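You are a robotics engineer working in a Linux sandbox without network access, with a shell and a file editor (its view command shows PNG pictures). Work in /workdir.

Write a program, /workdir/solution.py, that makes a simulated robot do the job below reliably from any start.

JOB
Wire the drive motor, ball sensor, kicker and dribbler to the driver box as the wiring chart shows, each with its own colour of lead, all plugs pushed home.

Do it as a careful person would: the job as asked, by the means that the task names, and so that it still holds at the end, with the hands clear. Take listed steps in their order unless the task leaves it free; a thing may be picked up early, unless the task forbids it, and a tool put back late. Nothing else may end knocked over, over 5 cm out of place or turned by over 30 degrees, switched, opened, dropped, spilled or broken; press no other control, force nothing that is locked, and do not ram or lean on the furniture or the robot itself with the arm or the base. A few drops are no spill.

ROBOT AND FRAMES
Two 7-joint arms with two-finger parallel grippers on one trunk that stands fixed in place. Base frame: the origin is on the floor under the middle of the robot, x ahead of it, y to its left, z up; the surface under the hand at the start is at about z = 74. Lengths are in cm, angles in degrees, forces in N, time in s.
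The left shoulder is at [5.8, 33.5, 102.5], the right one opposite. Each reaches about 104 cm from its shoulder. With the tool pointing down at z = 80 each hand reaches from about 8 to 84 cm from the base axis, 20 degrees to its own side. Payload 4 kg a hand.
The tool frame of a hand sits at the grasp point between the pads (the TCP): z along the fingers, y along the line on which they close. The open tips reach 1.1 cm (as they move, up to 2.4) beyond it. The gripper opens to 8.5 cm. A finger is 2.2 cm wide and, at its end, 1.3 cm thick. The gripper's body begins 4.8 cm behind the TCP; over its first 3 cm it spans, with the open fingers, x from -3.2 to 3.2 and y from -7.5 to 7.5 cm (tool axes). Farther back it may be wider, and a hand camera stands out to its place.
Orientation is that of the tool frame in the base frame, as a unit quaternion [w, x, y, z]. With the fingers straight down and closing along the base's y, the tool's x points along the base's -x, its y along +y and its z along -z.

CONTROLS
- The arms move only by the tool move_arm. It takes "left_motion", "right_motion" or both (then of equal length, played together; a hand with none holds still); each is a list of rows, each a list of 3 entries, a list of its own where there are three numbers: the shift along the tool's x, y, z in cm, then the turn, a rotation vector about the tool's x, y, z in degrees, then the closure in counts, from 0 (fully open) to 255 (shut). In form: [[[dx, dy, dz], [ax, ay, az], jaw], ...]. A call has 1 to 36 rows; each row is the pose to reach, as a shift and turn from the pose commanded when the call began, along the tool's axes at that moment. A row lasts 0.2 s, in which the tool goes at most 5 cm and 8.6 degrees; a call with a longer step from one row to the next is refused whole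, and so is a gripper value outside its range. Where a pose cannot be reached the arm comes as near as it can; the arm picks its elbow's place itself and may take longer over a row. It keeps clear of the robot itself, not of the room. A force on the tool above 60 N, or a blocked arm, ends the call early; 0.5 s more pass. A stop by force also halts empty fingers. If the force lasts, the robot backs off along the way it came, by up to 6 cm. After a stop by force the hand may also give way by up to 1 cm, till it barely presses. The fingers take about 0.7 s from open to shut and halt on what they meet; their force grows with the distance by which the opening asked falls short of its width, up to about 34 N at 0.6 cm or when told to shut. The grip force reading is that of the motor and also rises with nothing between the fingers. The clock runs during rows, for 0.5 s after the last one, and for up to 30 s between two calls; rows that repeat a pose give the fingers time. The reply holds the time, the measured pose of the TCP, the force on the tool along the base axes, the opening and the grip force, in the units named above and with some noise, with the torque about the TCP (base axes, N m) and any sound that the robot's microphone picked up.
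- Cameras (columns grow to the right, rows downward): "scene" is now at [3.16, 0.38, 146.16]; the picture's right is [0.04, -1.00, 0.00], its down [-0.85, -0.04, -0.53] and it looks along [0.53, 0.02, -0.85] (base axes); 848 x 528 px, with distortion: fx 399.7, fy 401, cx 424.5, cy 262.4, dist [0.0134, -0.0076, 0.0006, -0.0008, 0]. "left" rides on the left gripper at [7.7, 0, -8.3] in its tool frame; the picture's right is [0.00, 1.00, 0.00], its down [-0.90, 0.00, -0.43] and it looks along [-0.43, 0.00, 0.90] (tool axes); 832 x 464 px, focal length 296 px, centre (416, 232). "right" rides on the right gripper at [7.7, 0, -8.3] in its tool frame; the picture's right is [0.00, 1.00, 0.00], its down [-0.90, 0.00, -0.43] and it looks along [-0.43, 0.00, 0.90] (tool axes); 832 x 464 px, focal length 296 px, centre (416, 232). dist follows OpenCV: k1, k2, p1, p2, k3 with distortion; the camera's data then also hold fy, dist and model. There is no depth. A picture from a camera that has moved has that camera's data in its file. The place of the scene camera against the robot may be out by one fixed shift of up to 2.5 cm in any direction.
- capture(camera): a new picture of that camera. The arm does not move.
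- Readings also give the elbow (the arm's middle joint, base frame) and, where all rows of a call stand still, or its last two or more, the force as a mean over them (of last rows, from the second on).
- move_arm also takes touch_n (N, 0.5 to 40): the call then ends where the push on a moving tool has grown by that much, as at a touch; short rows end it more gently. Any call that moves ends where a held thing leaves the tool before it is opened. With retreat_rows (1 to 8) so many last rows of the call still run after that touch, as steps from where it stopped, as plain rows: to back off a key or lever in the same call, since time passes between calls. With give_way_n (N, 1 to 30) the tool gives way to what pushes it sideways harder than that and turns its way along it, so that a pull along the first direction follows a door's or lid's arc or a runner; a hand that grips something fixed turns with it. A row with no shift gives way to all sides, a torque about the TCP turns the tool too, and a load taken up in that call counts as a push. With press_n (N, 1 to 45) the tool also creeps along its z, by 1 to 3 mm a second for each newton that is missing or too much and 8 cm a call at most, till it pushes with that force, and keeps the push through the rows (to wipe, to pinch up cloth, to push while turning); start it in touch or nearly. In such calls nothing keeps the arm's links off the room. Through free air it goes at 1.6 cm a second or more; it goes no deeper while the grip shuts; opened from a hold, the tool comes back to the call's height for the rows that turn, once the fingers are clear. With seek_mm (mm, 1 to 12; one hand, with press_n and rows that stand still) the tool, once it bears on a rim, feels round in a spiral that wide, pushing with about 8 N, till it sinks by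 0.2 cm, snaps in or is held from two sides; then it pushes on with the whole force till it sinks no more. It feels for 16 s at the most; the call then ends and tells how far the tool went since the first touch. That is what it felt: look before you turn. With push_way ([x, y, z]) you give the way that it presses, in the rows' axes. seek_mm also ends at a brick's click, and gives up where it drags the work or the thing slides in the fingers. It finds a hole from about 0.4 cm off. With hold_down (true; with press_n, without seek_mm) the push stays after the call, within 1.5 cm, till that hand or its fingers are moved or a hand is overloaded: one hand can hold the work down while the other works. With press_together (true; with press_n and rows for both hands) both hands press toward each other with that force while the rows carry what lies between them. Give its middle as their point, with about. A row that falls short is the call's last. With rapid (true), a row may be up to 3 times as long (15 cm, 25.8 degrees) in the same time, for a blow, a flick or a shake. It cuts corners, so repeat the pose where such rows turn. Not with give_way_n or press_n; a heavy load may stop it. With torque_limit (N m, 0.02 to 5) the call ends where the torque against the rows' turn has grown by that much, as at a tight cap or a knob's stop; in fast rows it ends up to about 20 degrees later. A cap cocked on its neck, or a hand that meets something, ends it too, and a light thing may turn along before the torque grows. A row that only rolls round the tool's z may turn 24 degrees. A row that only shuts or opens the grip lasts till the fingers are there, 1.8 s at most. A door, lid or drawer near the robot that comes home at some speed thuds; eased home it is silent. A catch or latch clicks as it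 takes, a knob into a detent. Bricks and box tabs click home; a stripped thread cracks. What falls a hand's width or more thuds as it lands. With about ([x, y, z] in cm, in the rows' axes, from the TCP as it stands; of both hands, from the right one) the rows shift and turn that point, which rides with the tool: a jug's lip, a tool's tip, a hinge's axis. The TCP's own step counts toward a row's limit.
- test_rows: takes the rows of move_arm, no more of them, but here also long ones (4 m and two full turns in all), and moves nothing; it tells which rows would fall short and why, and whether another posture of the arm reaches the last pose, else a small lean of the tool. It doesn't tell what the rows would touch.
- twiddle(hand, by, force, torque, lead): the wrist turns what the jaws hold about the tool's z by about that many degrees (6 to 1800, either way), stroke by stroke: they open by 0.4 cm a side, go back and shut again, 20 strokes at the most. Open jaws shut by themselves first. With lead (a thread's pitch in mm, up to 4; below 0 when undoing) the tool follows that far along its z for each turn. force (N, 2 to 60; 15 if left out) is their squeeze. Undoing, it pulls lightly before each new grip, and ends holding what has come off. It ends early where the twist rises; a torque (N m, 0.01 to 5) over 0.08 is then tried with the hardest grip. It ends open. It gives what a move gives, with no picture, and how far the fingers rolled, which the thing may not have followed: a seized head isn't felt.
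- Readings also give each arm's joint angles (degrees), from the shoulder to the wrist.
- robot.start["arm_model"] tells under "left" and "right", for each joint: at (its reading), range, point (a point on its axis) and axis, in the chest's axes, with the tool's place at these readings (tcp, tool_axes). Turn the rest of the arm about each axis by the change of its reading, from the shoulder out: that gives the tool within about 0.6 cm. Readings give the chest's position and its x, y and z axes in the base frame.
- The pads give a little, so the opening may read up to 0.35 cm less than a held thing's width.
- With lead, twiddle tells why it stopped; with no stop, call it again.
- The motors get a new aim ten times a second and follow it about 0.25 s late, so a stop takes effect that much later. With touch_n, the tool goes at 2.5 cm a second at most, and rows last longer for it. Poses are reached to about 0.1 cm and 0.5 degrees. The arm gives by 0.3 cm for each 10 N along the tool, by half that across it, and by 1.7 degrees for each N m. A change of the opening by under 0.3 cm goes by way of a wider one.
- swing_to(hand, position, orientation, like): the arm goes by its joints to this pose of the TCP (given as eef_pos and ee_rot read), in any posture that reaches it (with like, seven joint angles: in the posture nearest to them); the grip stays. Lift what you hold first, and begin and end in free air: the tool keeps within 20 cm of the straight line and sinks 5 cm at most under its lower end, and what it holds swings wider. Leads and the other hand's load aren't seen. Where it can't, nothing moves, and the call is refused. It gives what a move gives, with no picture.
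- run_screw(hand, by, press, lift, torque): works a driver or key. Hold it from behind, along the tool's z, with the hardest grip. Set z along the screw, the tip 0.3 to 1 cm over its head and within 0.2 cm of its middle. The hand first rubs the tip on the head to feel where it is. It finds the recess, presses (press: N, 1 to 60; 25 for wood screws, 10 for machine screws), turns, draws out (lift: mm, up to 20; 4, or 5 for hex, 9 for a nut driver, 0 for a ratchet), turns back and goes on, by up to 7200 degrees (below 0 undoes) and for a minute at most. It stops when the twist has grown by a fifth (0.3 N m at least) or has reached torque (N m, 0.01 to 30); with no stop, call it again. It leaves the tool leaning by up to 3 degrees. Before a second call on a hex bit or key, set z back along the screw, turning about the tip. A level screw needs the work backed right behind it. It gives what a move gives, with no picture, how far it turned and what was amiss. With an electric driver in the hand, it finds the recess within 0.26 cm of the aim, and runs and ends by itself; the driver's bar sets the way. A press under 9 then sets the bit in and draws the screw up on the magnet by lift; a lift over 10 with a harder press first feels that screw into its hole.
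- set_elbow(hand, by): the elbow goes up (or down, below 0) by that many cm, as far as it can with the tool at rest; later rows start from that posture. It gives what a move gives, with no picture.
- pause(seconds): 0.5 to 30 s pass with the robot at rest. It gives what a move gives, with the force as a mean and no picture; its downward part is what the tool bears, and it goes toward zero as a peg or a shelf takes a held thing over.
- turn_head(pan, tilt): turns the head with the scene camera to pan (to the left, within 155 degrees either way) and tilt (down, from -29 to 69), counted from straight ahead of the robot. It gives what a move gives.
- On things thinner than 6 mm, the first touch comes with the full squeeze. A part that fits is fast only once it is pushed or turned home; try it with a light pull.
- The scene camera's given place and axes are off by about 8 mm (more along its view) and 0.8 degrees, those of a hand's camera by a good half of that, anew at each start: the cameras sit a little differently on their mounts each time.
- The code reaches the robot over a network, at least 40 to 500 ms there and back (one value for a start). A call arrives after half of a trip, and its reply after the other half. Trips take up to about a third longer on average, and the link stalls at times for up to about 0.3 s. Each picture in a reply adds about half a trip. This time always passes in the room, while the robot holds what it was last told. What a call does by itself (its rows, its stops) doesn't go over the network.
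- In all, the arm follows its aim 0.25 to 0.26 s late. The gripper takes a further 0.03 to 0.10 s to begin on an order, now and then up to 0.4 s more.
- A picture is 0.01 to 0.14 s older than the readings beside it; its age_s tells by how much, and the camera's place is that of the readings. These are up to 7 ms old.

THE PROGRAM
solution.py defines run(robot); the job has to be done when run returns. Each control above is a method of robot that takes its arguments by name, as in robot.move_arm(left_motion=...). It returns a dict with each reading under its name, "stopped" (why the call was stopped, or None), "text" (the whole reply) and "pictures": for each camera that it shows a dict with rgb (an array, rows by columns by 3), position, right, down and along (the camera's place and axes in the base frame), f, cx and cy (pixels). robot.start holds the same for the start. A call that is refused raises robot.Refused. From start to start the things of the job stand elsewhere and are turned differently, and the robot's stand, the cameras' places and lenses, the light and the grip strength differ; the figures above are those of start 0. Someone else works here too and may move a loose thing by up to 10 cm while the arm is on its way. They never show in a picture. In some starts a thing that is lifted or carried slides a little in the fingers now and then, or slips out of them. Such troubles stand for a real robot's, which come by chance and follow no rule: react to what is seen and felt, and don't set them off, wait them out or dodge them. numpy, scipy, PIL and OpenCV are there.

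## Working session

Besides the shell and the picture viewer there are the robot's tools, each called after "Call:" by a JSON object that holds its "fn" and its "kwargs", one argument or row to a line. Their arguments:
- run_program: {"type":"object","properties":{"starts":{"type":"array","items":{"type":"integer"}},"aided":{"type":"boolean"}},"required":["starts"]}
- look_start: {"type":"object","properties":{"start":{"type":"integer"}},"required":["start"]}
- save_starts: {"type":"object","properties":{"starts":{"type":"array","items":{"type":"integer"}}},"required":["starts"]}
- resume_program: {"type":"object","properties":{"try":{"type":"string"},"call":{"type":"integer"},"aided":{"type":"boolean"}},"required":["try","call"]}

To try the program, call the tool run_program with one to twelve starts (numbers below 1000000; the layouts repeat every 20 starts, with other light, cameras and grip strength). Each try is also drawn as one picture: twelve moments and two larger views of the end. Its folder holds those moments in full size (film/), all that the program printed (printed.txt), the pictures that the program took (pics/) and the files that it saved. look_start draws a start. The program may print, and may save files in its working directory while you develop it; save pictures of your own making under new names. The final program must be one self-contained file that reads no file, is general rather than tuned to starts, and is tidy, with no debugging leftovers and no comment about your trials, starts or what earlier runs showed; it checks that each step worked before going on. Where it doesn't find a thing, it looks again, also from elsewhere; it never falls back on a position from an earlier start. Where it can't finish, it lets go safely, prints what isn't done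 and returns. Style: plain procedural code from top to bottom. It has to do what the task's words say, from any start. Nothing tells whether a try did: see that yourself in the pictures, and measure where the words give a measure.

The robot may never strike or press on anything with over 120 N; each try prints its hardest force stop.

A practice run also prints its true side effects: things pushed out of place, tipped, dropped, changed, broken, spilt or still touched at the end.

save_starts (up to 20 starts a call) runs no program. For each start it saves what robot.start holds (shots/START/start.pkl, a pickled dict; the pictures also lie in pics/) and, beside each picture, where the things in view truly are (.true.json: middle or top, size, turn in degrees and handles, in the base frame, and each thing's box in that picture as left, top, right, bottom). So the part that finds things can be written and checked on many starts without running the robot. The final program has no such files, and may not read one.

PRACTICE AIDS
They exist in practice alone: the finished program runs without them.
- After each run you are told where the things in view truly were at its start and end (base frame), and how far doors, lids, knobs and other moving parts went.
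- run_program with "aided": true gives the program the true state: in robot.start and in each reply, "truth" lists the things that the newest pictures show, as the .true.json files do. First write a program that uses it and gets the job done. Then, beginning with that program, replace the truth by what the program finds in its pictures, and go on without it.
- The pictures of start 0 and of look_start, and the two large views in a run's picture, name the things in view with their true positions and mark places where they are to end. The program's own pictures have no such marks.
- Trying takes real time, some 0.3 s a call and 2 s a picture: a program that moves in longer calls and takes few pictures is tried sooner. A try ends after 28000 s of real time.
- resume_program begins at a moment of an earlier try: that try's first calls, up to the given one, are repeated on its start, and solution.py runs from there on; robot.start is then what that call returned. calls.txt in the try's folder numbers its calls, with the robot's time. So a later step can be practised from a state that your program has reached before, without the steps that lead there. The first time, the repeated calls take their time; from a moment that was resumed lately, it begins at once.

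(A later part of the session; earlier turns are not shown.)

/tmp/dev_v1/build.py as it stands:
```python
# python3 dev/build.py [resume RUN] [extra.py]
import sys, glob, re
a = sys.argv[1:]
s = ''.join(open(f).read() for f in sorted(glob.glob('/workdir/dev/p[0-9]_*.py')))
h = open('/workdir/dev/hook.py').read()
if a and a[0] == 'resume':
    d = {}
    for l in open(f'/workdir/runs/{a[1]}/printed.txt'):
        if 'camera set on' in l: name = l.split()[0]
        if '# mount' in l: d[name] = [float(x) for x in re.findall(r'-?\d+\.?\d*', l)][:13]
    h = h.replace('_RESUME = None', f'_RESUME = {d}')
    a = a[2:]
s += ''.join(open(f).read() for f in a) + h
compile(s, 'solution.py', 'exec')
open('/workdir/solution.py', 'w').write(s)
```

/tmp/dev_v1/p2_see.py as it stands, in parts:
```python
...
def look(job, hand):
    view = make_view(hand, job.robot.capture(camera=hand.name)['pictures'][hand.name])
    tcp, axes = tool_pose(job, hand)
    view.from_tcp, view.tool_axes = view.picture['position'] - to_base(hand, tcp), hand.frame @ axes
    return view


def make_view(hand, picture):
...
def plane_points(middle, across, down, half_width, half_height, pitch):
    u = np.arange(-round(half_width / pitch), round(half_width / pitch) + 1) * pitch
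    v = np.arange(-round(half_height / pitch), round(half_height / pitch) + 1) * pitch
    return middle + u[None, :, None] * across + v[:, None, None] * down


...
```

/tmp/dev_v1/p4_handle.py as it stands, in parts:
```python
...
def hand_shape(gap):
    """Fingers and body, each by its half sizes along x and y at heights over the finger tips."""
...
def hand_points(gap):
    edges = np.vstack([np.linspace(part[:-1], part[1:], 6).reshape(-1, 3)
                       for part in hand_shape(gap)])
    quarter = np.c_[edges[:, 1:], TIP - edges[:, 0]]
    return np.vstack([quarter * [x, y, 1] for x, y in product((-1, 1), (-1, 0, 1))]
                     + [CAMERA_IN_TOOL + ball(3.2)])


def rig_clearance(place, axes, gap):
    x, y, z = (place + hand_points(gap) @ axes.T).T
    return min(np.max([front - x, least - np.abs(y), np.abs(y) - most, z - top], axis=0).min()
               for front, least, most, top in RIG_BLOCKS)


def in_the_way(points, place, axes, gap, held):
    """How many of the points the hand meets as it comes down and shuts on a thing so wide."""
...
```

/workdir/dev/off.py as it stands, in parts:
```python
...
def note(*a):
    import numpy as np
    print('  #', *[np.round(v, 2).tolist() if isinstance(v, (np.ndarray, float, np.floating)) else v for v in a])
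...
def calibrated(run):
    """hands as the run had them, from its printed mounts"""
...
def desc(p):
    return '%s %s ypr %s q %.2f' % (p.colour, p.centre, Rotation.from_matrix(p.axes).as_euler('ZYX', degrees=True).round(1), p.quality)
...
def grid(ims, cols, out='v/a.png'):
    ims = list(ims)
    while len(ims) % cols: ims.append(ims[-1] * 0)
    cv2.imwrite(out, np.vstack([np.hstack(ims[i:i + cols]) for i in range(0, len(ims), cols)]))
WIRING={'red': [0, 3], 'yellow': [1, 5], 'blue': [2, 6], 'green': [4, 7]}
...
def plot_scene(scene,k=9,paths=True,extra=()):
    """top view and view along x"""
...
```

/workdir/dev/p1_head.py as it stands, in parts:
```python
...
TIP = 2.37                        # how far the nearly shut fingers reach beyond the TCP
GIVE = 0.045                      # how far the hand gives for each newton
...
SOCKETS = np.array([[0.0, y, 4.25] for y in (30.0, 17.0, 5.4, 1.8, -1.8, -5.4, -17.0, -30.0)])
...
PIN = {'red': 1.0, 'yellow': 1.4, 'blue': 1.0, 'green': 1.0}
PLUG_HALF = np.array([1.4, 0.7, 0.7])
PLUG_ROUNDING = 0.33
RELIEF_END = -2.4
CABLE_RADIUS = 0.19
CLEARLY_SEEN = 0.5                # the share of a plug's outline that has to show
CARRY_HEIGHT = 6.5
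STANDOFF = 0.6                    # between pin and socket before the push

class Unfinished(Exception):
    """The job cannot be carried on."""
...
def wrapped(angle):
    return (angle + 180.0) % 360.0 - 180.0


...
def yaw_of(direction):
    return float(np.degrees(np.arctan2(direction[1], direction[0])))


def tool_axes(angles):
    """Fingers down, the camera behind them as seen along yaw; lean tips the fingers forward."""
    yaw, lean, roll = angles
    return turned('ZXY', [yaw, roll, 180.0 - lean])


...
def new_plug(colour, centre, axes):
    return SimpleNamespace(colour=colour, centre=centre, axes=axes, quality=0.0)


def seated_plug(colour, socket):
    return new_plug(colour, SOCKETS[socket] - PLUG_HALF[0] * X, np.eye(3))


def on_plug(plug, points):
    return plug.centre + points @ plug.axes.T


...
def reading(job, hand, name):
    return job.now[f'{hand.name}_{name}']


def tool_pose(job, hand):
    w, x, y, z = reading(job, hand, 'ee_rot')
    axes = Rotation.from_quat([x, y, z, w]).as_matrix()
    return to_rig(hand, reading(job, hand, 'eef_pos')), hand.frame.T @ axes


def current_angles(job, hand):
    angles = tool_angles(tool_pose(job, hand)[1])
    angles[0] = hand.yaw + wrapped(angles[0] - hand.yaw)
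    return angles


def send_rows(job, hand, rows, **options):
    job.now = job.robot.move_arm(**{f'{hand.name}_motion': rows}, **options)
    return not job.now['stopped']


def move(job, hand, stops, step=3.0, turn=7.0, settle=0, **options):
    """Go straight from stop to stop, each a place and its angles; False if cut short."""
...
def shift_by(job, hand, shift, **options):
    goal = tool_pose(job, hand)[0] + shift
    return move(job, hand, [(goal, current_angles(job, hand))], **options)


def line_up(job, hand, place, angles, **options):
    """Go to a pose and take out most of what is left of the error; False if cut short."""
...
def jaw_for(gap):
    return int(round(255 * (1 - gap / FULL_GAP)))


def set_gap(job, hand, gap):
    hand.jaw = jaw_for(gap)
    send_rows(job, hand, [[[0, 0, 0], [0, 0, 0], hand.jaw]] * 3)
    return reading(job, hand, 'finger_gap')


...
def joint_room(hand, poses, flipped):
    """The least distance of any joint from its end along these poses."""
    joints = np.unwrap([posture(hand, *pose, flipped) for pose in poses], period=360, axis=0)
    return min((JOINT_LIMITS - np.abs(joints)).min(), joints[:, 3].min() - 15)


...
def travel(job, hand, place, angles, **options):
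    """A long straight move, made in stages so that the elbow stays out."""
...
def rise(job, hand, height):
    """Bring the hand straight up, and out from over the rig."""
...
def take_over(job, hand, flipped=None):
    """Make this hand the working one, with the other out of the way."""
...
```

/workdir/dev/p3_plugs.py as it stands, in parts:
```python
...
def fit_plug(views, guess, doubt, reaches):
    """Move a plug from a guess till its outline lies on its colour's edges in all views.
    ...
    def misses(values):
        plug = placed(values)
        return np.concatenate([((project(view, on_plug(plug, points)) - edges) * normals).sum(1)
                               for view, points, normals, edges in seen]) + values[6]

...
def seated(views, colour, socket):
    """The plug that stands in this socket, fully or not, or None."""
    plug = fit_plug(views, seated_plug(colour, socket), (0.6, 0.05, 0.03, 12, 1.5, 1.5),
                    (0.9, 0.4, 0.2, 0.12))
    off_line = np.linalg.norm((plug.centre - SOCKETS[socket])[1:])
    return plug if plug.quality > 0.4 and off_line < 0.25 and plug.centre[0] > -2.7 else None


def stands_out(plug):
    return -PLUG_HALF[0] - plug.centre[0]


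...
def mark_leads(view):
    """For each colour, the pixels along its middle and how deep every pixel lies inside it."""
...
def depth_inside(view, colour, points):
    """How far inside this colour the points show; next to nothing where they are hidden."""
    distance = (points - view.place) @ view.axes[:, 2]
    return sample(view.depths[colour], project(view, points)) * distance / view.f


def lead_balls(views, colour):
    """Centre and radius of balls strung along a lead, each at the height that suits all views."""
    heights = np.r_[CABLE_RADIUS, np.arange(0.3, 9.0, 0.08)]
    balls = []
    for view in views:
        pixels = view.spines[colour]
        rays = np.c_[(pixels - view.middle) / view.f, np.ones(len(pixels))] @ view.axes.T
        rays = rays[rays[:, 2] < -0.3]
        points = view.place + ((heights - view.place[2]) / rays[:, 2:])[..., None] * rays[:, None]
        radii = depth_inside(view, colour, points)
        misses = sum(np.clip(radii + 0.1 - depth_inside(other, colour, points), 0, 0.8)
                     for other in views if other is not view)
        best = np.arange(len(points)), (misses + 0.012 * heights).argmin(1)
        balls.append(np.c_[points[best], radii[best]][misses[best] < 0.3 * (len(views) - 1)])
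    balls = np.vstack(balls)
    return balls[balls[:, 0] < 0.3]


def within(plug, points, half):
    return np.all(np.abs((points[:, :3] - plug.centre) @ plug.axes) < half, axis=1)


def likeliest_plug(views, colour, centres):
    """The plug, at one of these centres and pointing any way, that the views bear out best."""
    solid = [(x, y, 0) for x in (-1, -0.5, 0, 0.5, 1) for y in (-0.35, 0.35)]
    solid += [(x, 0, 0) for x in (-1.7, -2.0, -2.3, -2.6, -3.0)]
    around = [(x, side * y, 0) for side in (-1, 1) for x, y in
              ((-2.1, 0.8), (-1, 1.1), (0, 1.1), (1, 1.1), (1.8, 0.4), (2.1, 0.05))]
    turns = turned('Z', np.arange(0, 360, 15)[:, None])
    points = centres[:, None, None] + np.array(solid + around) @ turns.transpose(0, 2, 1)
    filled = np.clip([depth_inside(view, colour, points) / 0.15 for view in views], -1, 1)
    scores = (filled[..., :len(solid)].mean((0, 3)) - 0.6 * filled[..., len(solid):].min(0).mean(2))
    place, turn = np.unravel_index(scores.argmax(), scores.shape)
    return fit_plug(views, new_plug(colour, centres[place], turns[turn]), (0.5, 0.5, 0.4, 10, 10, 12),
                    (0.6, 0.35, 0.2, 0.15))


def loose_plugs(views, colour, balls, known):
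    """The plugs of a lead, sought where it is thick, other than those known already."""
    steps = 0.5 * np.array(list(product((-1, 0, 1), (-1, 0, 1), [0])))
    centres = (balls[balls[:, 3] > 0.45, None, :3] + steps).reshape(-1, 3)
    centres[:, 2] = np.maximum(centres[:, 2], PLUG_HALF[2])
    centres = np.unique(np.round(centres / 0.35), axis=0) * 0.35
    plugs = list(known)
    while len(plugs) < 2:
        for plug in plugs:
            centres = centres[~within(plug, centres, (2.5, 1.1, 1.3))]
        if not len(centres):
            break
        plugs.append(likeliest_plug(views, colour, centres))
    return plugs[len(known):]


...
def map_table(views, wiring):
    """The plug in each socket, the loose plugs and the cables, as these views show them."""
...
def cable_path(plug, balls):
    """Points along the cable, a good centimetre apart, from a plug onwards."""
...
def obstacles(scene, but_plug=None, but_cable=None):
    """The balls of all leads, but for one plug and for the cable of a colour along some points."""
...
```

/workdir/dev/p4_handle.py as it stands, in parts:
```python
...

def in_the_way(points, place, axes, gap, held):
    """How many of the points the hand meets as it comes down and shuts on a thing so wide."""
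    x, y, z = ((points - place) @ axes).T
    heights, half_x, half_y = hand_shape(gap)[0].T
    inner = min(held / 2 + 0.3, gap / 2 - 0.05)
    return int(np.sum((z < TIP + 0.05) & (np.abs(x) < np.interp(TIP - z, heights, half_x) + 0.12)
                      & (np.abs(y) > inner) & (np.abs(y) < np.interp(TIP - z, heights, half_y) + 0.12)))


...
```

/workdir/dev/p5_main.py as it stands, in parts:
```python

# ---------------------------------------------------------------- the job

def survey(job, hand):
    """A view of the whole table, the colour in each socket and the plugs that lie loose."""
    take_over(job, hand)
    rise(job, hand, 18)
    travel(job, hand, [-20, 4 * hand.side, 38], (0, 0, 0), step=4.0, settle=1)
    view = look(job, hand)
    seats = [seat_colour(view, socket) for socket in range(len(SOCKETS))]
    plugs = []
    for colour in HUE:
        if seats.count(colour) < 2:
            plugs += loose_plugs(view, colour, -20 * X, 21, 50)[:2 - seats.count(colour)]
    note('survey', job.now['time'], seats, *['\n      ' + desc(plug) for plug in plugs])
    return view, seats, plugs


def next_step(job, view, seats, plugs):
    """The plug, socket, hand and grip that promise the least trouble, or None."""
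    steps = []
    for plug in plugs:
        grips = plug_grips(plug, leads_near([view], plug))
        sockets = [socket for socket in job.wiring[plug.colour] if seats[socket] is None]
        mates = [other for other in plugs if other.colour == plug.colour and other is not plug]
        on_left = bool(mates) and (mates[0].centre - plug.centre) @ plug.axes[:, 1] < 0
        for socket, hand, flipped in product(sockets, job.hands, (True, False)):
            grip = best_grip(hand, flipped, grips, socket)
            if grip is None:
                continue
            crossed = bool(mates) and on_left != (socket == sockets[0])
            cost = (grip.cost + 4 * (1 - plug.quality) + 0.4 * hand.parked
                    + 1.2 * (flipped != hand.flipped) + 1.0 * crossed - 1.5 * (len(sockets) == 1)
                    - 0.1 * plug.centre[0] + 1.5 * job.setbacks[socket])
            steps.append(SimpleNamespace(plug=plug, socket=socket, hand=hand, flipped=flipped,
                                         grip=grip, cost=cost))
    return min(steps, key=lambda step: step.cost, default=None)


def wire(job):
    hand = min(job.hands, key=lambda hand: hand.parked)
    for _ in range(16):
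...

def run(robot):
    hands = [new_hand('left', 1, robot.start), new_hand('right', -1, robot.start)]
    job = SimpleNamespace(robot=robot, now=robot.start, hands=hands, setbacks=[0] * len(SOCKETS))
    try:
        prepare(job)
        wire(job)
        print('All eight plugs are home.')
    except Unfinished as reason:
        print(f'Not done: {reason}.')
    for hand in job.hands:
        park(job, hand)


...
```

View /workdir/v/a.png

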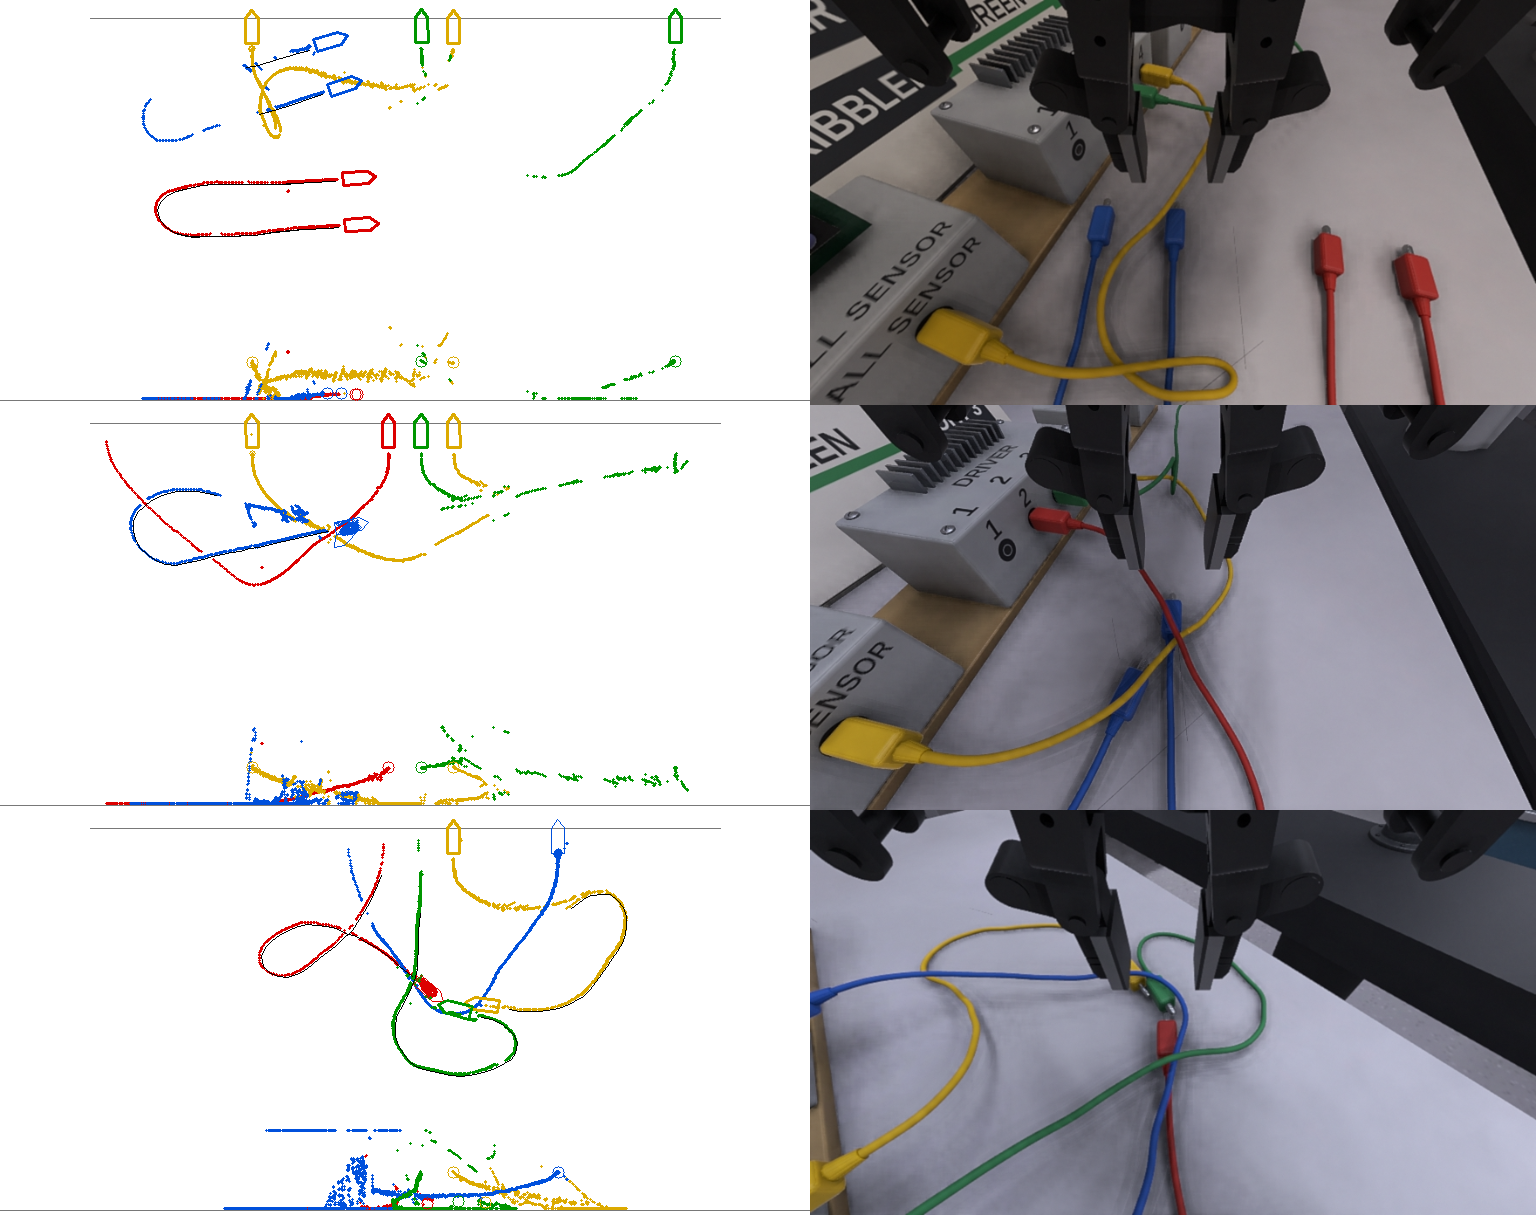

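```bash
cd /workdir; python3 - <<'E'
s=open('dev/p3_plugs.py').read()
s=s.replace('''        balls.append(np.c_[points[best], radii[best]][misses[best] < 0.3 * (len(views) - 1)])
''','''        balls.append(np.c_[points[best], radii[best]])
''')
s=s.replace('''    return np.all(np.abs((points[:, :3] - plug.centre) @ plug.axes) < half, axis=1)
''','''    return np.all(np.abs((points[..., :3] - plug.centre) @ plug.axes) < half, axis=-1)
''')
s=s.replace('def likeliest_plug(views, colour, centres):','def likeliest_plug(views, colour, centres, known):')
s=s.replace('''    scores = (filled[''','''    for plug in known:
        filled[:, within(plug, points, (2.2, 0.8, 2.0))] = -1
    scores = (filled[''')
s=s.replace('likeliest_plug(views, colour, centres))','likeliest_plug(views, colour, centres, plugs))')
open('dev/p3_plugs.py','w').write(s)

s=open('dev/p4_handle.py').read()
head=s[:s.index('def in_the_way(')]
new=head+'''def lead_clearance(balls, place, axes, gap):
    """How far the fingers stay from these balls as they come down along the tool and shut."""
    x, y, z = ((balls[:, :3] - place) @ axes).T
    heights, half_x, half_y = hand_shape(gap)[0].T
    apart = np.max([np.abs(x) - np.interp(TIP - z, heights, half_x),
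                    np.abs(y) - np.interp(TIP - z, heights, half_y), z - TIP], axis=0)
    return (apart - balls[:, 3]).min(initial=9.0)


def new_grip(balls, place, angles, gap, cost):
    """A pose for the open fingers with its cost, or None if the rig or a lead is in the way."""
    axes = tool_axes(angles)
    room = lead_clearance(balls, place, axes, gap)
    if room < 0.02 or min(rig_clearance(place - back * axes[:, 2], axes, gap)
                          for back in (0, HOVER / 2, HOVER)) < 0.15:
        return None
    return SimpleNamespace(place=place, angles=angles, gap=gap, room=room,
                           cost=cost + 4 * max(0.4 - room, 0))


def fits_at_socket(hold):
    place, angles = pose_for(hold, SOCKETS[0] - PLUG_HALF[0] * X)
    return angles[1] < 35 and rig_clearance(place, tool_axes(angles), RELEASE_GAP) > 0.1


def plug_grips(scene, plug):
    """The free ways to take a plug by its sides, the least troublesome first."""
    tail = on_plug(plug, np.outer((-1.5, -3.2), X))
    balls = obstacles(scene, plug, (plug.colour, tail))
    balls = balls[np.linalg.norm(balls[:, :2] - plug.centre[:2], axis=1) < 9]
    pitch = np.degrees(np.arcsin(plug.axes[2, 0]))
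    grips = []
    for lean, ahead, depth, gap in product((10, 4, 20), (0.2, 0.6, 1.0, -0.2), (1.9, 2.25),
                                           (3.0, 2.4, 2.0)):
        angles = np.array([yaw_of(plug.axes[:, 0]), lean + pitch, 0])
        axes = tool_axes(angles)
        place = plug.centre - axes @ [-ahead, 0, depth]
        lack = max(0.12 - (place + hand_points(gap) @ axes.T)[:, 2].min(), 0)
        cost = (0.03 * abs(lean - 10) + 0.8 * abs(ahead - 0.2) + 1.5 * (depth - 1.9)
                + 0.4 * (3.0 - gap))
        grip = new_grip(balls, place - lack * axes[:, 2], angles, gap, cost)
        if grip and fits_at_socket(hold_of(plug, grip.place, axes)):
            grip.end_angles = np.array([0, lean, 0])
            grips.append(grip)
    return sorted(grips, key=lambda grip: grip.cost)


def cable_grips(scene, plug):
    """The free ways to take a plug's cable, each with the length of lead up to the plug."""
    path = cable_path(plug, scene.cables[plug.colour])
    lengths = np.cumsum(np.r_[-RELIEF_END, np.linalg.norm(np.diff(path, axis=0), axis=1)])
    grips = []
    for index in range(1, len(path) - 1):
        if lengths[index] > 27:
            break
        point, yaw = path[index], yaw_of(path[index - 1] - path[index + 1])
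        balls = obstacles(scene, None, (plug.colour, path[max(index - 2, 0):index + 3]))
        for turn, lean in product((0, 180), (0, 12)):
            angles = np.array([wrapped(yaw + turn), lean, 0])
            tips = np.r_[point[:2], max(point[2] - 0.9, 0) + 1.1 * np.sin(np.radians(lean))]
            grip = new_grip(balls, tips - TIP * tool_axes(angles)[:, 2], angles, CABLE_GAP,
                            0.06 * lengths[index] + 0.03 * lean + 0.3 * point[2])
            if grip:
                grip.point, grip.length, grip.trail = point, lengths[index], path[:index + 4]
                grips.append(grip)
    return sorted(grips, key=lambda grip: grip.cost)


def reachable(hand, flipped, grip, end, end_angles=None):
    """The grip, turned the way round in which the arm can also go on to this end, or None."""
    yaw = grip.angles[0]
    for start_yaw in (yaw, yaw - 360 * np.sign(yaw))[:1 + (abs(yaw) > 150)]:
        start = np.r_[start_yaw, grip.angles[1:]]
        change = 0 if end_angles is None else end_angles - start
        poses = [(grip.place + share * (end - grip.place), start + share * change)
                 for share in (1, 0.75, 0.5, 0.25, 0)] + [(grip.place + HOVER * Z, start)]
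        if joint_room(hand, poses, flipped) > 5:
            return SimpleNamespace(**{**vars(grip), 'angles': start})
    return None


def best_grip(hand, flipped, grips, socket):
    """The first of these grips from which the arm can also bring the plug to the socket."""
    hopeless = set()
    for grip in grips:
        if tuple(grip.angles) not in hopeless:
            found = reachable(hand, flipped, grip, SOCKETS[socket] + [-2, 0, 2], grip.end_angles)
            if found:
                return found
            hopeless.add(tuple(grip.angles))
    return None


def table_places(hand):
    """Places before the rig to which a lead may be brought."""
    places = plane_points(-20 * X, X, Y, 12, 44, 2.0).reshape(-1, 3)
    return places[places[:, 0] + hand.origin[0] > TABLE_FRONT]


def crowding(balls, places, wanted):
    return np.maximum(wanted - KDTree(balls[:, :2]).query(places[:, :2])[0], 0)


def plan_drag(job, scene, plug, grip):
    """Where to pull the gripped cable so that its plug comes to lie in the open, and the cost."""
    balls = obstacles(scene, plug, (plug.colour, grip.trail))
    balls = balls[~within(plug, balls, (2.2, 1.0, 1.5))]
    start, goals, ends = grip.point * [1, 1, 0], table_places(job.hands[0]), plug.centre * [1, 1, 0]
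    snags = 0
    for share in np.linspace(0, 1, 16):
        fingers = start + share * (goals - start)
        trail = ends - fingers
        ends = fingers + trail * np.minimum(
            grip.length / np.linalg.norm(trail, axis=1, keepdims=True), 1)
        snags = np.maximum(snags, crowding(balls[balls[:, 2] > DRAG_HEIGHT - 0.5], fingers, 2.0))
    pulled = np.linalg.norm(goals - start, axis=1)
    costs = (1.0 * crowding(balls, ends, 4.5) + 0.4 * crowding(balls, goals, 2.5) + 0.8 * snags
             + 0.5 * np.maximum(ends[:, 0] + 9, 0) + 0.04 * pulled
             - 0.4 * trail[:, 0] / np.linalg.norm(trail, axis=1)
             + 9 * (np.linalg.norm((ends - plug.centre)[:, :2], axis=1) < 3))
    for mate in scene.seats.values():
        if mate.colour == plug.colour:
            spare = LEAD_LENGTH - grip.length - np.linalg.norm(goals - mate.centre, axis=1)
            costs += 2 * np.maximum(7 - spare, 0)
    note_end = ends[costs.argmin()]
    grip.note_end = note_end
    return goals[costs.argmin()], costs.min()


# ---------------------------------------------------------------- taking and carrying a lead

def hover_over(job, hand, grip):
    """Bring the open fingers over a grip, keeping out from over the rig; gives a view or None."""
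    place = grip.place - HOVER * tool_axes(grip.angles)[:, 2]
    hand.jaw = jaw_for(grip.gap)
    rise(job, hand, 16)
    if (travel(job, hand, [min(place[0], -10), place[1], 18], grip.angles)
            and move(job, hand, [(place, grip.angles)], step=2.0, settle=1)):
        return mark_leads(look(job, hand))
    return None


def come_down(job, hand, grip, allowance):
    """Lower the open fingers along the tool onto a grip; False if they stop short of it."""
    hand.jaw = jaw_for(grip.gap)
    along = tool_axes(grip.angles)[:, 2]
    if (move(job, hand, [(grip.place - (HOVER - 1) * along, grip.angles)])
            and line_up(job, hand, grip.place - 2.2 * along, grip.angles, touch_n=4)):
        move(job, hand, [(grip.place, grip.angles)], step=0.25, settle=1, touch_n=3)
    note('down', tool_pose(job, hand)[0] - grip.place, reading(job, hand, 'force'))
    return tool_pose(job, hand)[0][2] < grip.place[2] + allowance


def shut_on(job, hand, width):
    """Shut in two stages, the second only if nothing wider than expected is in the fingers."""
    first = set_gap(job, hand, width + 0.15)
    note('first', first, reading(job, hand, 'finger_force'), reading(job, hand, 'force'))
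    if first > width + 0.27 or np.linalg.norm(reading(job, hand, 'force')) > 7:
        return False
    set_gap(job, hand, 0)
    note('gap', reading(job, hand, 'finger_gap'), reading(job, hand, 'force'))
    return holds(job, hand, width)


def holds(job, hand, width):
    return abs(reading(job, hand, 'finger_gap') - width) < 0.2


def let_go(job, hand, gap):
    set_gap(job, hand, gap)
    shift_by(job, hand, 7 * Z, step=1.5, settle=1)


def hold_of(plug, tcp, axes):
    """How a plug lies in the tool frame once the fingers have shut on it."""
    along = plug.axes[:, 0] @ axes
    lean = np.degrees(np.arctan2(along[2], -along[0]))
    return new_plug(plug.colour, (plug.centre - tcp) @ axes * [1, 0, 1], tool_axes((0, lean, 0)).T)


def held_plug(job, hand, hold):
    tcp, axes = tool_pose(job, hand)
    return new_plug(hold.colour, tcp + axes @ hold.centre, axes @ hold.axes)


def pose_for(hold, centre):
    """The tool's pose that puts the held plug here, pointing at the sockets."""
    along = hold.axes[:, 0]
    angles = np.array([0, np.degrees(np.arctan2(along[2], -along[0])), 0])
    return centre - tool_axes(angles) @ hold.centre, angles


def look_closer(job, step):
    """Hover over a step's grip and map the table anew; gives the scene and the plug, or None."""
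    view = hover_over(job, step.hand, step.grip)
    if view is None:
        return None, None
    scene = map_table([view, *step.scene.views], job.wiring)
    alike = [plug for plug in [*scene.seats.values(), *scene.loose]
             if plug.colour == step.plug.colour and within(step.plug, plug.centre, 1.0)]
    return scene, next(iter(alike), None)


def take_plug(job, step):
    """Look at the step's plug closely and grip it; gives how it lies in the tool frame, or None."""
    hand = step.hand
    scene, plug = look_closer(job, step)
    if plug is None:
        return None
    seen = fit_plug(scene.views[:1], plug, (0.4, 0.4, 0.04, 3, 2, 5), (0.5, 0.25, 0.12))
    note('close', desc(plug), desc(seen))
    if seen.quality < CLEARLY_SEEN or plug.axes[:, 0] @ step.plug.axes[:, 0] < 0.9:
        return None
    plug.centre, plug.axes = seen.centre, seen.axes
    grip = best_grip(hand, hand.flipped, plug_grips(scene, plug), step.socket)
    note('grip', grip)
    if grip is None or abs(grip.angles[0] - current_angles(job, hand)[0]) > 40:
        return None
    if come_down(job, hand, grip, 0.35) and shut_on(job, hand, PLUG_WIDTH):
        return hold_of(plug, *tool_pose(job, hand))
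    let_go(job, hand, grip.gap)
    return None


def carry(job, hand, hold, socket):
    """Bring the held plug low over the table to just before its socket."""
    standoff = seated_plug(hold.colour, socket).centre - (PIN[hold.colour] + STANDOFF) * X
    place, angles = pose_for(hold, standoff)
    start, start_angles = tool_pose(job, hand)[0], current_angles(job, hand)
    height = place[2] + CARRY_HEIGHT - standoff[2]
    stops = [(start + 1.5 * Z, start_angles), ([min(start[0], -8), start[1], height], start_angles)]
    return (move(job, hand, stops, touch_n=TUG)
            and travel(job, hand, [-8, place[1], height], angles, touch_n=TUG)
            and move(job, hand, [(np.r_[place[:2], height], angles), (place, angles)], touch_n=TUG)
            and holds(job, hand, PLUG_WIDTH))


def put_down(job, step, hold):
    """Lay the held plug on a free spot of the table nearby."""
    hand = step.hand
    if reading(job, hand, 'finger_gap') > 0.5:
        centre, places = held_plug(job, hand, hold).centre, table_places(hand)
        costs = (crowding(obstacles(step.scene, step.plug), places, 4.0)
                 + 0.15 * np.linalg.norm(places - centre, axis=1)
                 + 0.15 * np.linalg.norm(places - step.plug.centre, axis=1))
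        shift = places[costs.argmin()] - centre
        shift_by(job, hand, min(-8 - centre[0], 0) * X, touch_n=TUG)
        shift_by(job, hand, (places[costs.argmin()] - held_plug(job, hand, hold).centre) * [1, 1, 0],
                 touch_n=TUG)
        shift_by(job, hand, (shift[2] + PLUG_HALF[2] + 0.3) * Z, step=0.4, touch_n=3)
    let_go(job, hand, 3.0)


def drag_free(job, step):
    """Pull a plug that cannot be gripped into the open by its cable; True if it was pulled."""
    hand = step.hand
    scene, plug = look_closer(job, step)
    if scene is None:
        return False
    grips = [grip for grip in cable_grips(scene, plug or step.plug)
             if np.linalg.norm(grip.point - step.grip.point) < 2
             and abs(wrapped(grip.angles[0] - step.grip.angles[0])) < 30
             and depth_inside(scene.views[0], step.plug.colour, grip.point[None])[0] > 0.05]
    if not grips:
        return False
    grip = grips[0]
    grip.angles[0] = step.grip.angles[0] + wrapped(grip.angles[0] - step.grip.angles[0])
    note('cable grip', grip.place, grip.angles, grip.room, grip.length)
    pulled = come_down(job, hand, grip, 0.2) and shut_on(job, hand, 2 * CABLE_RADIUS)
    if pulled:
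        start, end = grip.place + DRAG_HEIGHT * Z, grip.place + step.goal - grip.point
        stops = [start, np.r_[end[:2], start[2]]]
        pulled = move(job, hand, [(stop, grip.angles) for stop in stops], touch_n=TUG)
        note('dragged', pulled, tool_pose(job, hand)[0], reading(job, hand, 'finger_gap'), reading(job, hand, 'force'))
        shift_by(job, hand, (TIP + 1 - tool_pose(job, hand)[0][2]) * Z, step=0.4, touch_n=3)
    let_go(job, hand, CABLE_GAP)
    return pulled


# ---------------------------------------------------------------- pushing a plug home

def see_hold(job, hand, hold):
    """How the plug lies in the tool frame by a new picture, or None if it does not show well."""
    view, guess = look(job, hand), held_plug(job, hand, hold)
    plug = fit_plug([view], guess, (0.3, 0.03, 0.3, 0.5, 8, 0.5), (0.8, 0.4, 0.2, 0.1))
    seen = hold_of(plug, *tool_pose(job, hand))
    note('hold', seen.centre, pose_for(seen, np.zeros(3))[1][1], round(plug.quality, 2), 'was', hold.centre, pose_for(hold, np.zeros(3))[1][1])
    return seen if plug.quality > CLEARLY_SEEN else None


def short_of_home(job, hand, hold):
    return stands_out(held_plug(job, hand, hold))


def push_home(job, hand, hold, force):
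    """Feel the held plug into its socket and push; True if it snaps in or goes all the way."""
    way = X @ tool_pose(job, hand)[1]
    send_rows(job, hand, [[[0, 0, 0], [0, 0, 0], hand.jaw]] * 3, press_n=force, seek_mm=5,
              push_way=way.tolist())
    note('pushed', short_of_home(job, hand, hold), reading(job, hand, 'force'), job.now['stopped'][30:90] if job.now['stopped'] else None)
    return 'snap' in job.now['text'] or short_of_home(job, hand, hold) < 0.08


def relieve(job, hand):
    """Give way till the hand no longer presses on what it holds."""
    for _ in range(2):
        axes = tool_pose(job, hand)[1]
        force = np.array(reading(job, hand, 'force')) @ hand.frame @ axes
        if np.linalg.norm(force) > 3:
            send_rows(job, hand, [[(GIVE * force).tolist(), [0, 0, 0], hand.jaw]] * 2)


def insert(job, hand, hold, socket):
    """Line the held plug up and push it home; gives the hold as last seen and whether it is in."""
    standoff = seated_plug(hold.colour, socket).centre - (PIN[hold.colour] + STANDOFF) * X
    for force in (18, 22, 26):
        seen = see_hold(job, hand, hold)
        if seen is None or not fits_at_socket(seen):
            break
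        hold = seen
        line_up(job, hand, *pose_for(hold, standoff), touch_n=TUG)
        shift_by(job, hand, (STANDOFF - 0.1) * X, step=0.1, touch_n=3)
        if push_home(job, hand, hold, force):
            return hold, True
        shift_by(job, hand, (standoff[0] - held_plug(job, hand, hold).centre[0]) * X, step=0.3)
    return hold, False


def plug_in(job, step):
    """Take the step's plug, bring it to its socket and push it home; True if it shows home."""
    hand = step.hand
    hold = take_plug(job, step)
    if hold is None:
        return False
    if step.plug is step.scene.seats.get(step.socket):
        push_home(job, hand, hold, 24)
    else:
        is_in = carry(job, hand, hold, step.socket)
        if is_in:
            hold, is_in = insert(job, hand, hold, step.socket)
        if not is_in:
            put_down(job, step, hold)
            return False
    relieve(job, hand)
    let_go(job, hand, RELEASE_GAP)
    plug = seated([look(job, hand)], hold.colour, step.socket)
    note('seat', step.socket, plug and desc(plug))
    return plug is not None and stands_out(plug) < HOME_WITHIN
'''
open('dev/p4_handle.py','w').write(new)

s=open('dev/p1_head.py').read()
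s=s.replace("CARRY_HEIGHT = 6.5\n","""LEAD_LENGTH = 44.0                # from the middle of one plug to that of the other

# The handling.
TABLE_FRONT = 25.0                # leads are kept beyond this distance from the robot
HOVER = 9.0                       # how far over a grip the hand takes its last look
CABLE_GAP, RELEASE_GAP = 1.6, 2.4
CARRY_HEIGHT, DRAG_HEIGHT = 6.5, 2.0
TUG = 5.5                         # the most that a lead is pulled with; more could unplug it
HOME_WITHIN = 0.15
""").replace("PLUG_ROUNDING = 0.33\n","PLUG_WIDTH = 2 * PLUG_HALF[1]\nPLUG_ROUNDING = 0.33\n")
open('dev/p1_head.py','w').write(s)

s=open('dev/p5_main.py').read()
tail=s[s.index('def run(robot):'):].replace("setbacks=[0] * len(SOCKETS)","setbacks=[]")
new='''

# ---------------------------------------------------------------- the job

def survey(job, hand):
    """Map the table from three sides."""
    take_over(job, hand)
    rise(job, hand, 18)
    hand.jaw, views = 0, []
    side = np.sign(tool_pose(job, hand)[0][1] + 0.01)
    for place, lean in (([-18, 13 * side, 33], 1), ([-4, 0, 32], -15), ([-18, -13 * side, 33], 1)):
        travel(job, hand, place, (0, lean, 0), step=4.0, settle=1)
        views.append(mark_leads(look(job, hand)))
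    scene = map_table(views, job.wiring)
    note('survey', job.now['time'], {s: round(stands_out(p), 2) for s, p in sorted(scene.seats.items())}, *['\\n      ' + desc(plug) for plug in scene.loose])
    return scene


def new_step(job, action, scene, plug, hand, flipped, grip, cost, **more):
    """A step with its cost raised by a change of arm or posture, and by setbacks at its grip."""
    setbacks = sum(np.linalg.norm(grip.place - place) < 2.5 for place in job.setbacks)
    cost += (grip.cost + 0.3 * hand.parked + 0.8 * (flipped != hand.flipped) + 2.0 * setbacks
             - 0.12 * plug.centre[0])
    return SimpleNamespace(action=action, scene=scene, plug=plug, hand=hand, flipped=flipped,
                           grip=grip, cost=cost, **more)


def plugging_steps(job, scene, plug, sockets):
    grips = plug_grips(scene, plug) if plug.quality > CLEARLY_SEEN else []
    mates = [other for other in scene.loose if other.colour == plug.colour and other is not plug]
    steps = []
    for socket, hand, flipped in product(sockets, job.hands, (True, False)):
        grip = best_grip(hand, flipped, grips, socket)
        if grip:
            crossed = any(((mate.centre - plug.centre) @ plug.axes[:, 1] < 0)
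                          != (socket == sockets[0]) for mate in mates)
            cost = 2 * (1 - plug.quality) + 1.0 * crossed - 0.7 * (len(sockets) == 1)
            steps.append(new_step(job, plug_in, scene, plug, hand, flipped, grip, cost,
                                  socket=socket))
    return steps


def dragging_steps(job, scene, plug):
    steps = []
    for grip in cable_grips(scene, plug):
        goal, cost = plan_drag(job, scene, plug, grip)
        for hand, flipped in product(job.hands, (True, False)):
            found = reachable(hand, flipped, grip, goal + 4 * Z)
            if found:
                steps.append(new_step(job, drag_free, scene, plug, hand, flipped, found, 2 + cost,
                                      goal=goal))
    return steps


def next_step(job, scene):
    """The thing to do that promises the least trouble, or None."""
    steps = []
    for socket, plug in scene.seats.items():
        if stands_out(plug) > HOME_WITHIN:
            steps += plugging_steps(job, scene, plug, [socket])
    for plug in scene.loose:
        sockets = [socket for socket in job.wiring[plug.colour] if socket not in scene.seats]
        direct = plugging_steps(job, scene, plug, sockets)
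        steps += direct
        if min([step.cost for step in direct], default=9) > 2.5 - 0.12 * plug.centre[0]:
            steps += dragging_steps(job, scene, plug)
    return min(steps, key=lambda step: step.cost, default=None)


def wire(job):
    hand = min(job.hands, key=lambda hand: hand.parked)
    for _ in range(30):
        scene = survey(job, hand)
        if sum(stands_out(plug) < HOME_WITHIN for plug in scene.seats.values()) == len(SOCKETS):
            return
        step = next_step(job, scene)
        if step is None:
            raise Unfinished('no loose plug can be taken')
        hand = step.hand
        print(f'{step.action.__name__} {step.plug.colour} with the {hand.name} hand', getattr(step, 'socket', None), getattr(step, 'goal', None))
        note('step', step.flipped, step.cost, step.plug.centre, {k: v for k, v in _fmt(step.grip).items() if k != 'trail'})
        take_over(job, hand, step.flipped)
        if not step.action(job, step):
            note('FAILED')
            job.setbacks.append(step.grip.place)
    raise Unfinished('too many attempts')


'''+tail
open('dev/p5_main.py','w').write(new)
E
cat >> dev/off.py <<'E'
def _fmt(v):
    if isinstance(v, SimpleNamespace): return {k: _fmt(x) for k, x in vars(v).items()}
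    return np.round(v, 2).tolist() if isinstance(v, (np.ndarray, float, np.floating)) else v
E
cat > /tmp/t10.py <<'E'
exec(open('/workdir/dev/off.py').read())
import time
ims=[]
for run,ks in (('011_start0',(39,40,41)),('011_start6',(61,62,63)),('011_start5',(45,46,47))):
    hands,log,pics=calibrated(run)
    views=[mark_leads(make_view(hands[pics[k].cam],pics[k].pic)) for k in ks]
    scene=map_table(views,WIRING); t=time.time()
    for h in hands.values(): h.flipped=True
    job=SimpleNamespace(hands=list(hands.values()),wiring=WIRING,setbacks=[]); extra=[]
    for p in scene.loose:
        path=cable_path(p,scene.cables[p.colour])
        g=plug_grips(scene,p); d=dragging_steps(job,scene,p)
        print('  ',desc(p),np.linalg.norm(np.diff(path,axis=0),axis=1).sum().round(1),len(g),g and (round(g[0].cost,2),round(g[0].room,2)),len(d))
        if d:
            d=min(d,key=lambda s:s.cost); print('      ',d.hand.name,d.flipped,round(d.cost,2),d.grip.place,d.grip.angles,d.grip.room,d.goal); extra+=[(d.grip.point,d.goal),(p.centre,d.grip.note_end)]
    print(time.time()-t)
    a=plot_scene(scene,extra=extra); ims.append(a)
grid(ims,2)
E
python3 /tmp/t10.py; python3 dev/build.py
```

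```text
   red [-22.98   5.26   0.68] ypr [-86.9  -0.2   0.1] q 0.94 37.1 57 (0.0, np.float64(1.67)) 135
       left True 5.11 [-23.25  10.66   2.37] [-86.92   0.     0.  ] 0.5089347217890103 [-28.  12.   0.]
   red [-17.79   5.53   0.7 ] ypr [-86.6  -0.7   1.5] q 1.00 37.7 57 (0.0, np.float64(1.68)) 131
       left True 4.83 [-18.11  10.95   2.37] [-86.83   0.     0.  ] 0.4942523242436549 [-16.  14.   0.]
   blue [-7.61  7.07  0.74] ypr [-73.5  -1.4   2.1] q 0.88 7.4 0 [] 23
       left True 3.52 [-8.95 11.39  2.37] [-71.35   0.     0.  ] 0.37362355241875694 [-16.  10.   0.]
   blue [-2.65  8.58  0.72] ypr [-72.7  -0.6   1.9] q 1.00 7.5 0 [] 0
7.88724422454834
   blue [-11.47   6.32   0.72] ypr [-80.3   1.3  -1. ] q 0.49 35.7 0 [] 33
       right True 5.99 [-13.29  15.18   2.55] [103.24  12.     0.  ] 0.22033039887866707 [-22.  40.   0.]
   blue [-12.31   5.88   1.46] ypr [-86.   -0.6  -0.7] q 0.02 36.3 0 [] 30
       left True 6.74 [-15.46  26.81   2.37] [-101.99    0.      0.  ] 0.7759638878702715 [-8. 42.  0.]
   green [ -3.74 -27.63   8.03] ypr [177.9  -4.8   1. ] q 0.26 0.0 0 [] 0
2.9985148906707764
   red [-17.79  -2.47   0.77] ypr [-130.     1.6    2. ] q 0.50 39.0 0 [] 116
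       left True 5.62 [-10.54  10.71   2.37] [-90.04   0.     0.  ] 0.7120857329882715 [-22.  20.   0.]
   red [-5.91  1.2   8.97] ypr [-1.1  1.4  2.7] q 0.14 0.0 0 [] 0
   yellow [-19.68  -9.03   0.86] ypr [82.5  2.2  3.2] q 0.52 27.8 0 [] 257
       left True 5.13 [-19.85 -16.79   2.37] [105.7   0.    0. ] 1.3568226898535167 [-22. -24.  -0.]
   blue [-4.18  4.43  8.87] ypr [2.2 4.3 2.9] q 0.29 0.0 0 [] 0
   green [-20.19  -5.93   0.94] ypr [74.7  3.2  4.4] q 0.50 37.1 0 [] 117
       left True 5.2 [-23.76 -12.3    2.37] [4.22 0.   0.  ] 0.7410122476869243 [-30. -22.  -0.]
   green [-3.69 -1.99  9.03] ypr [-0.3 -1.6 -1.3] q 0.21 0.0 0 [] 0
14.273495435714722
```

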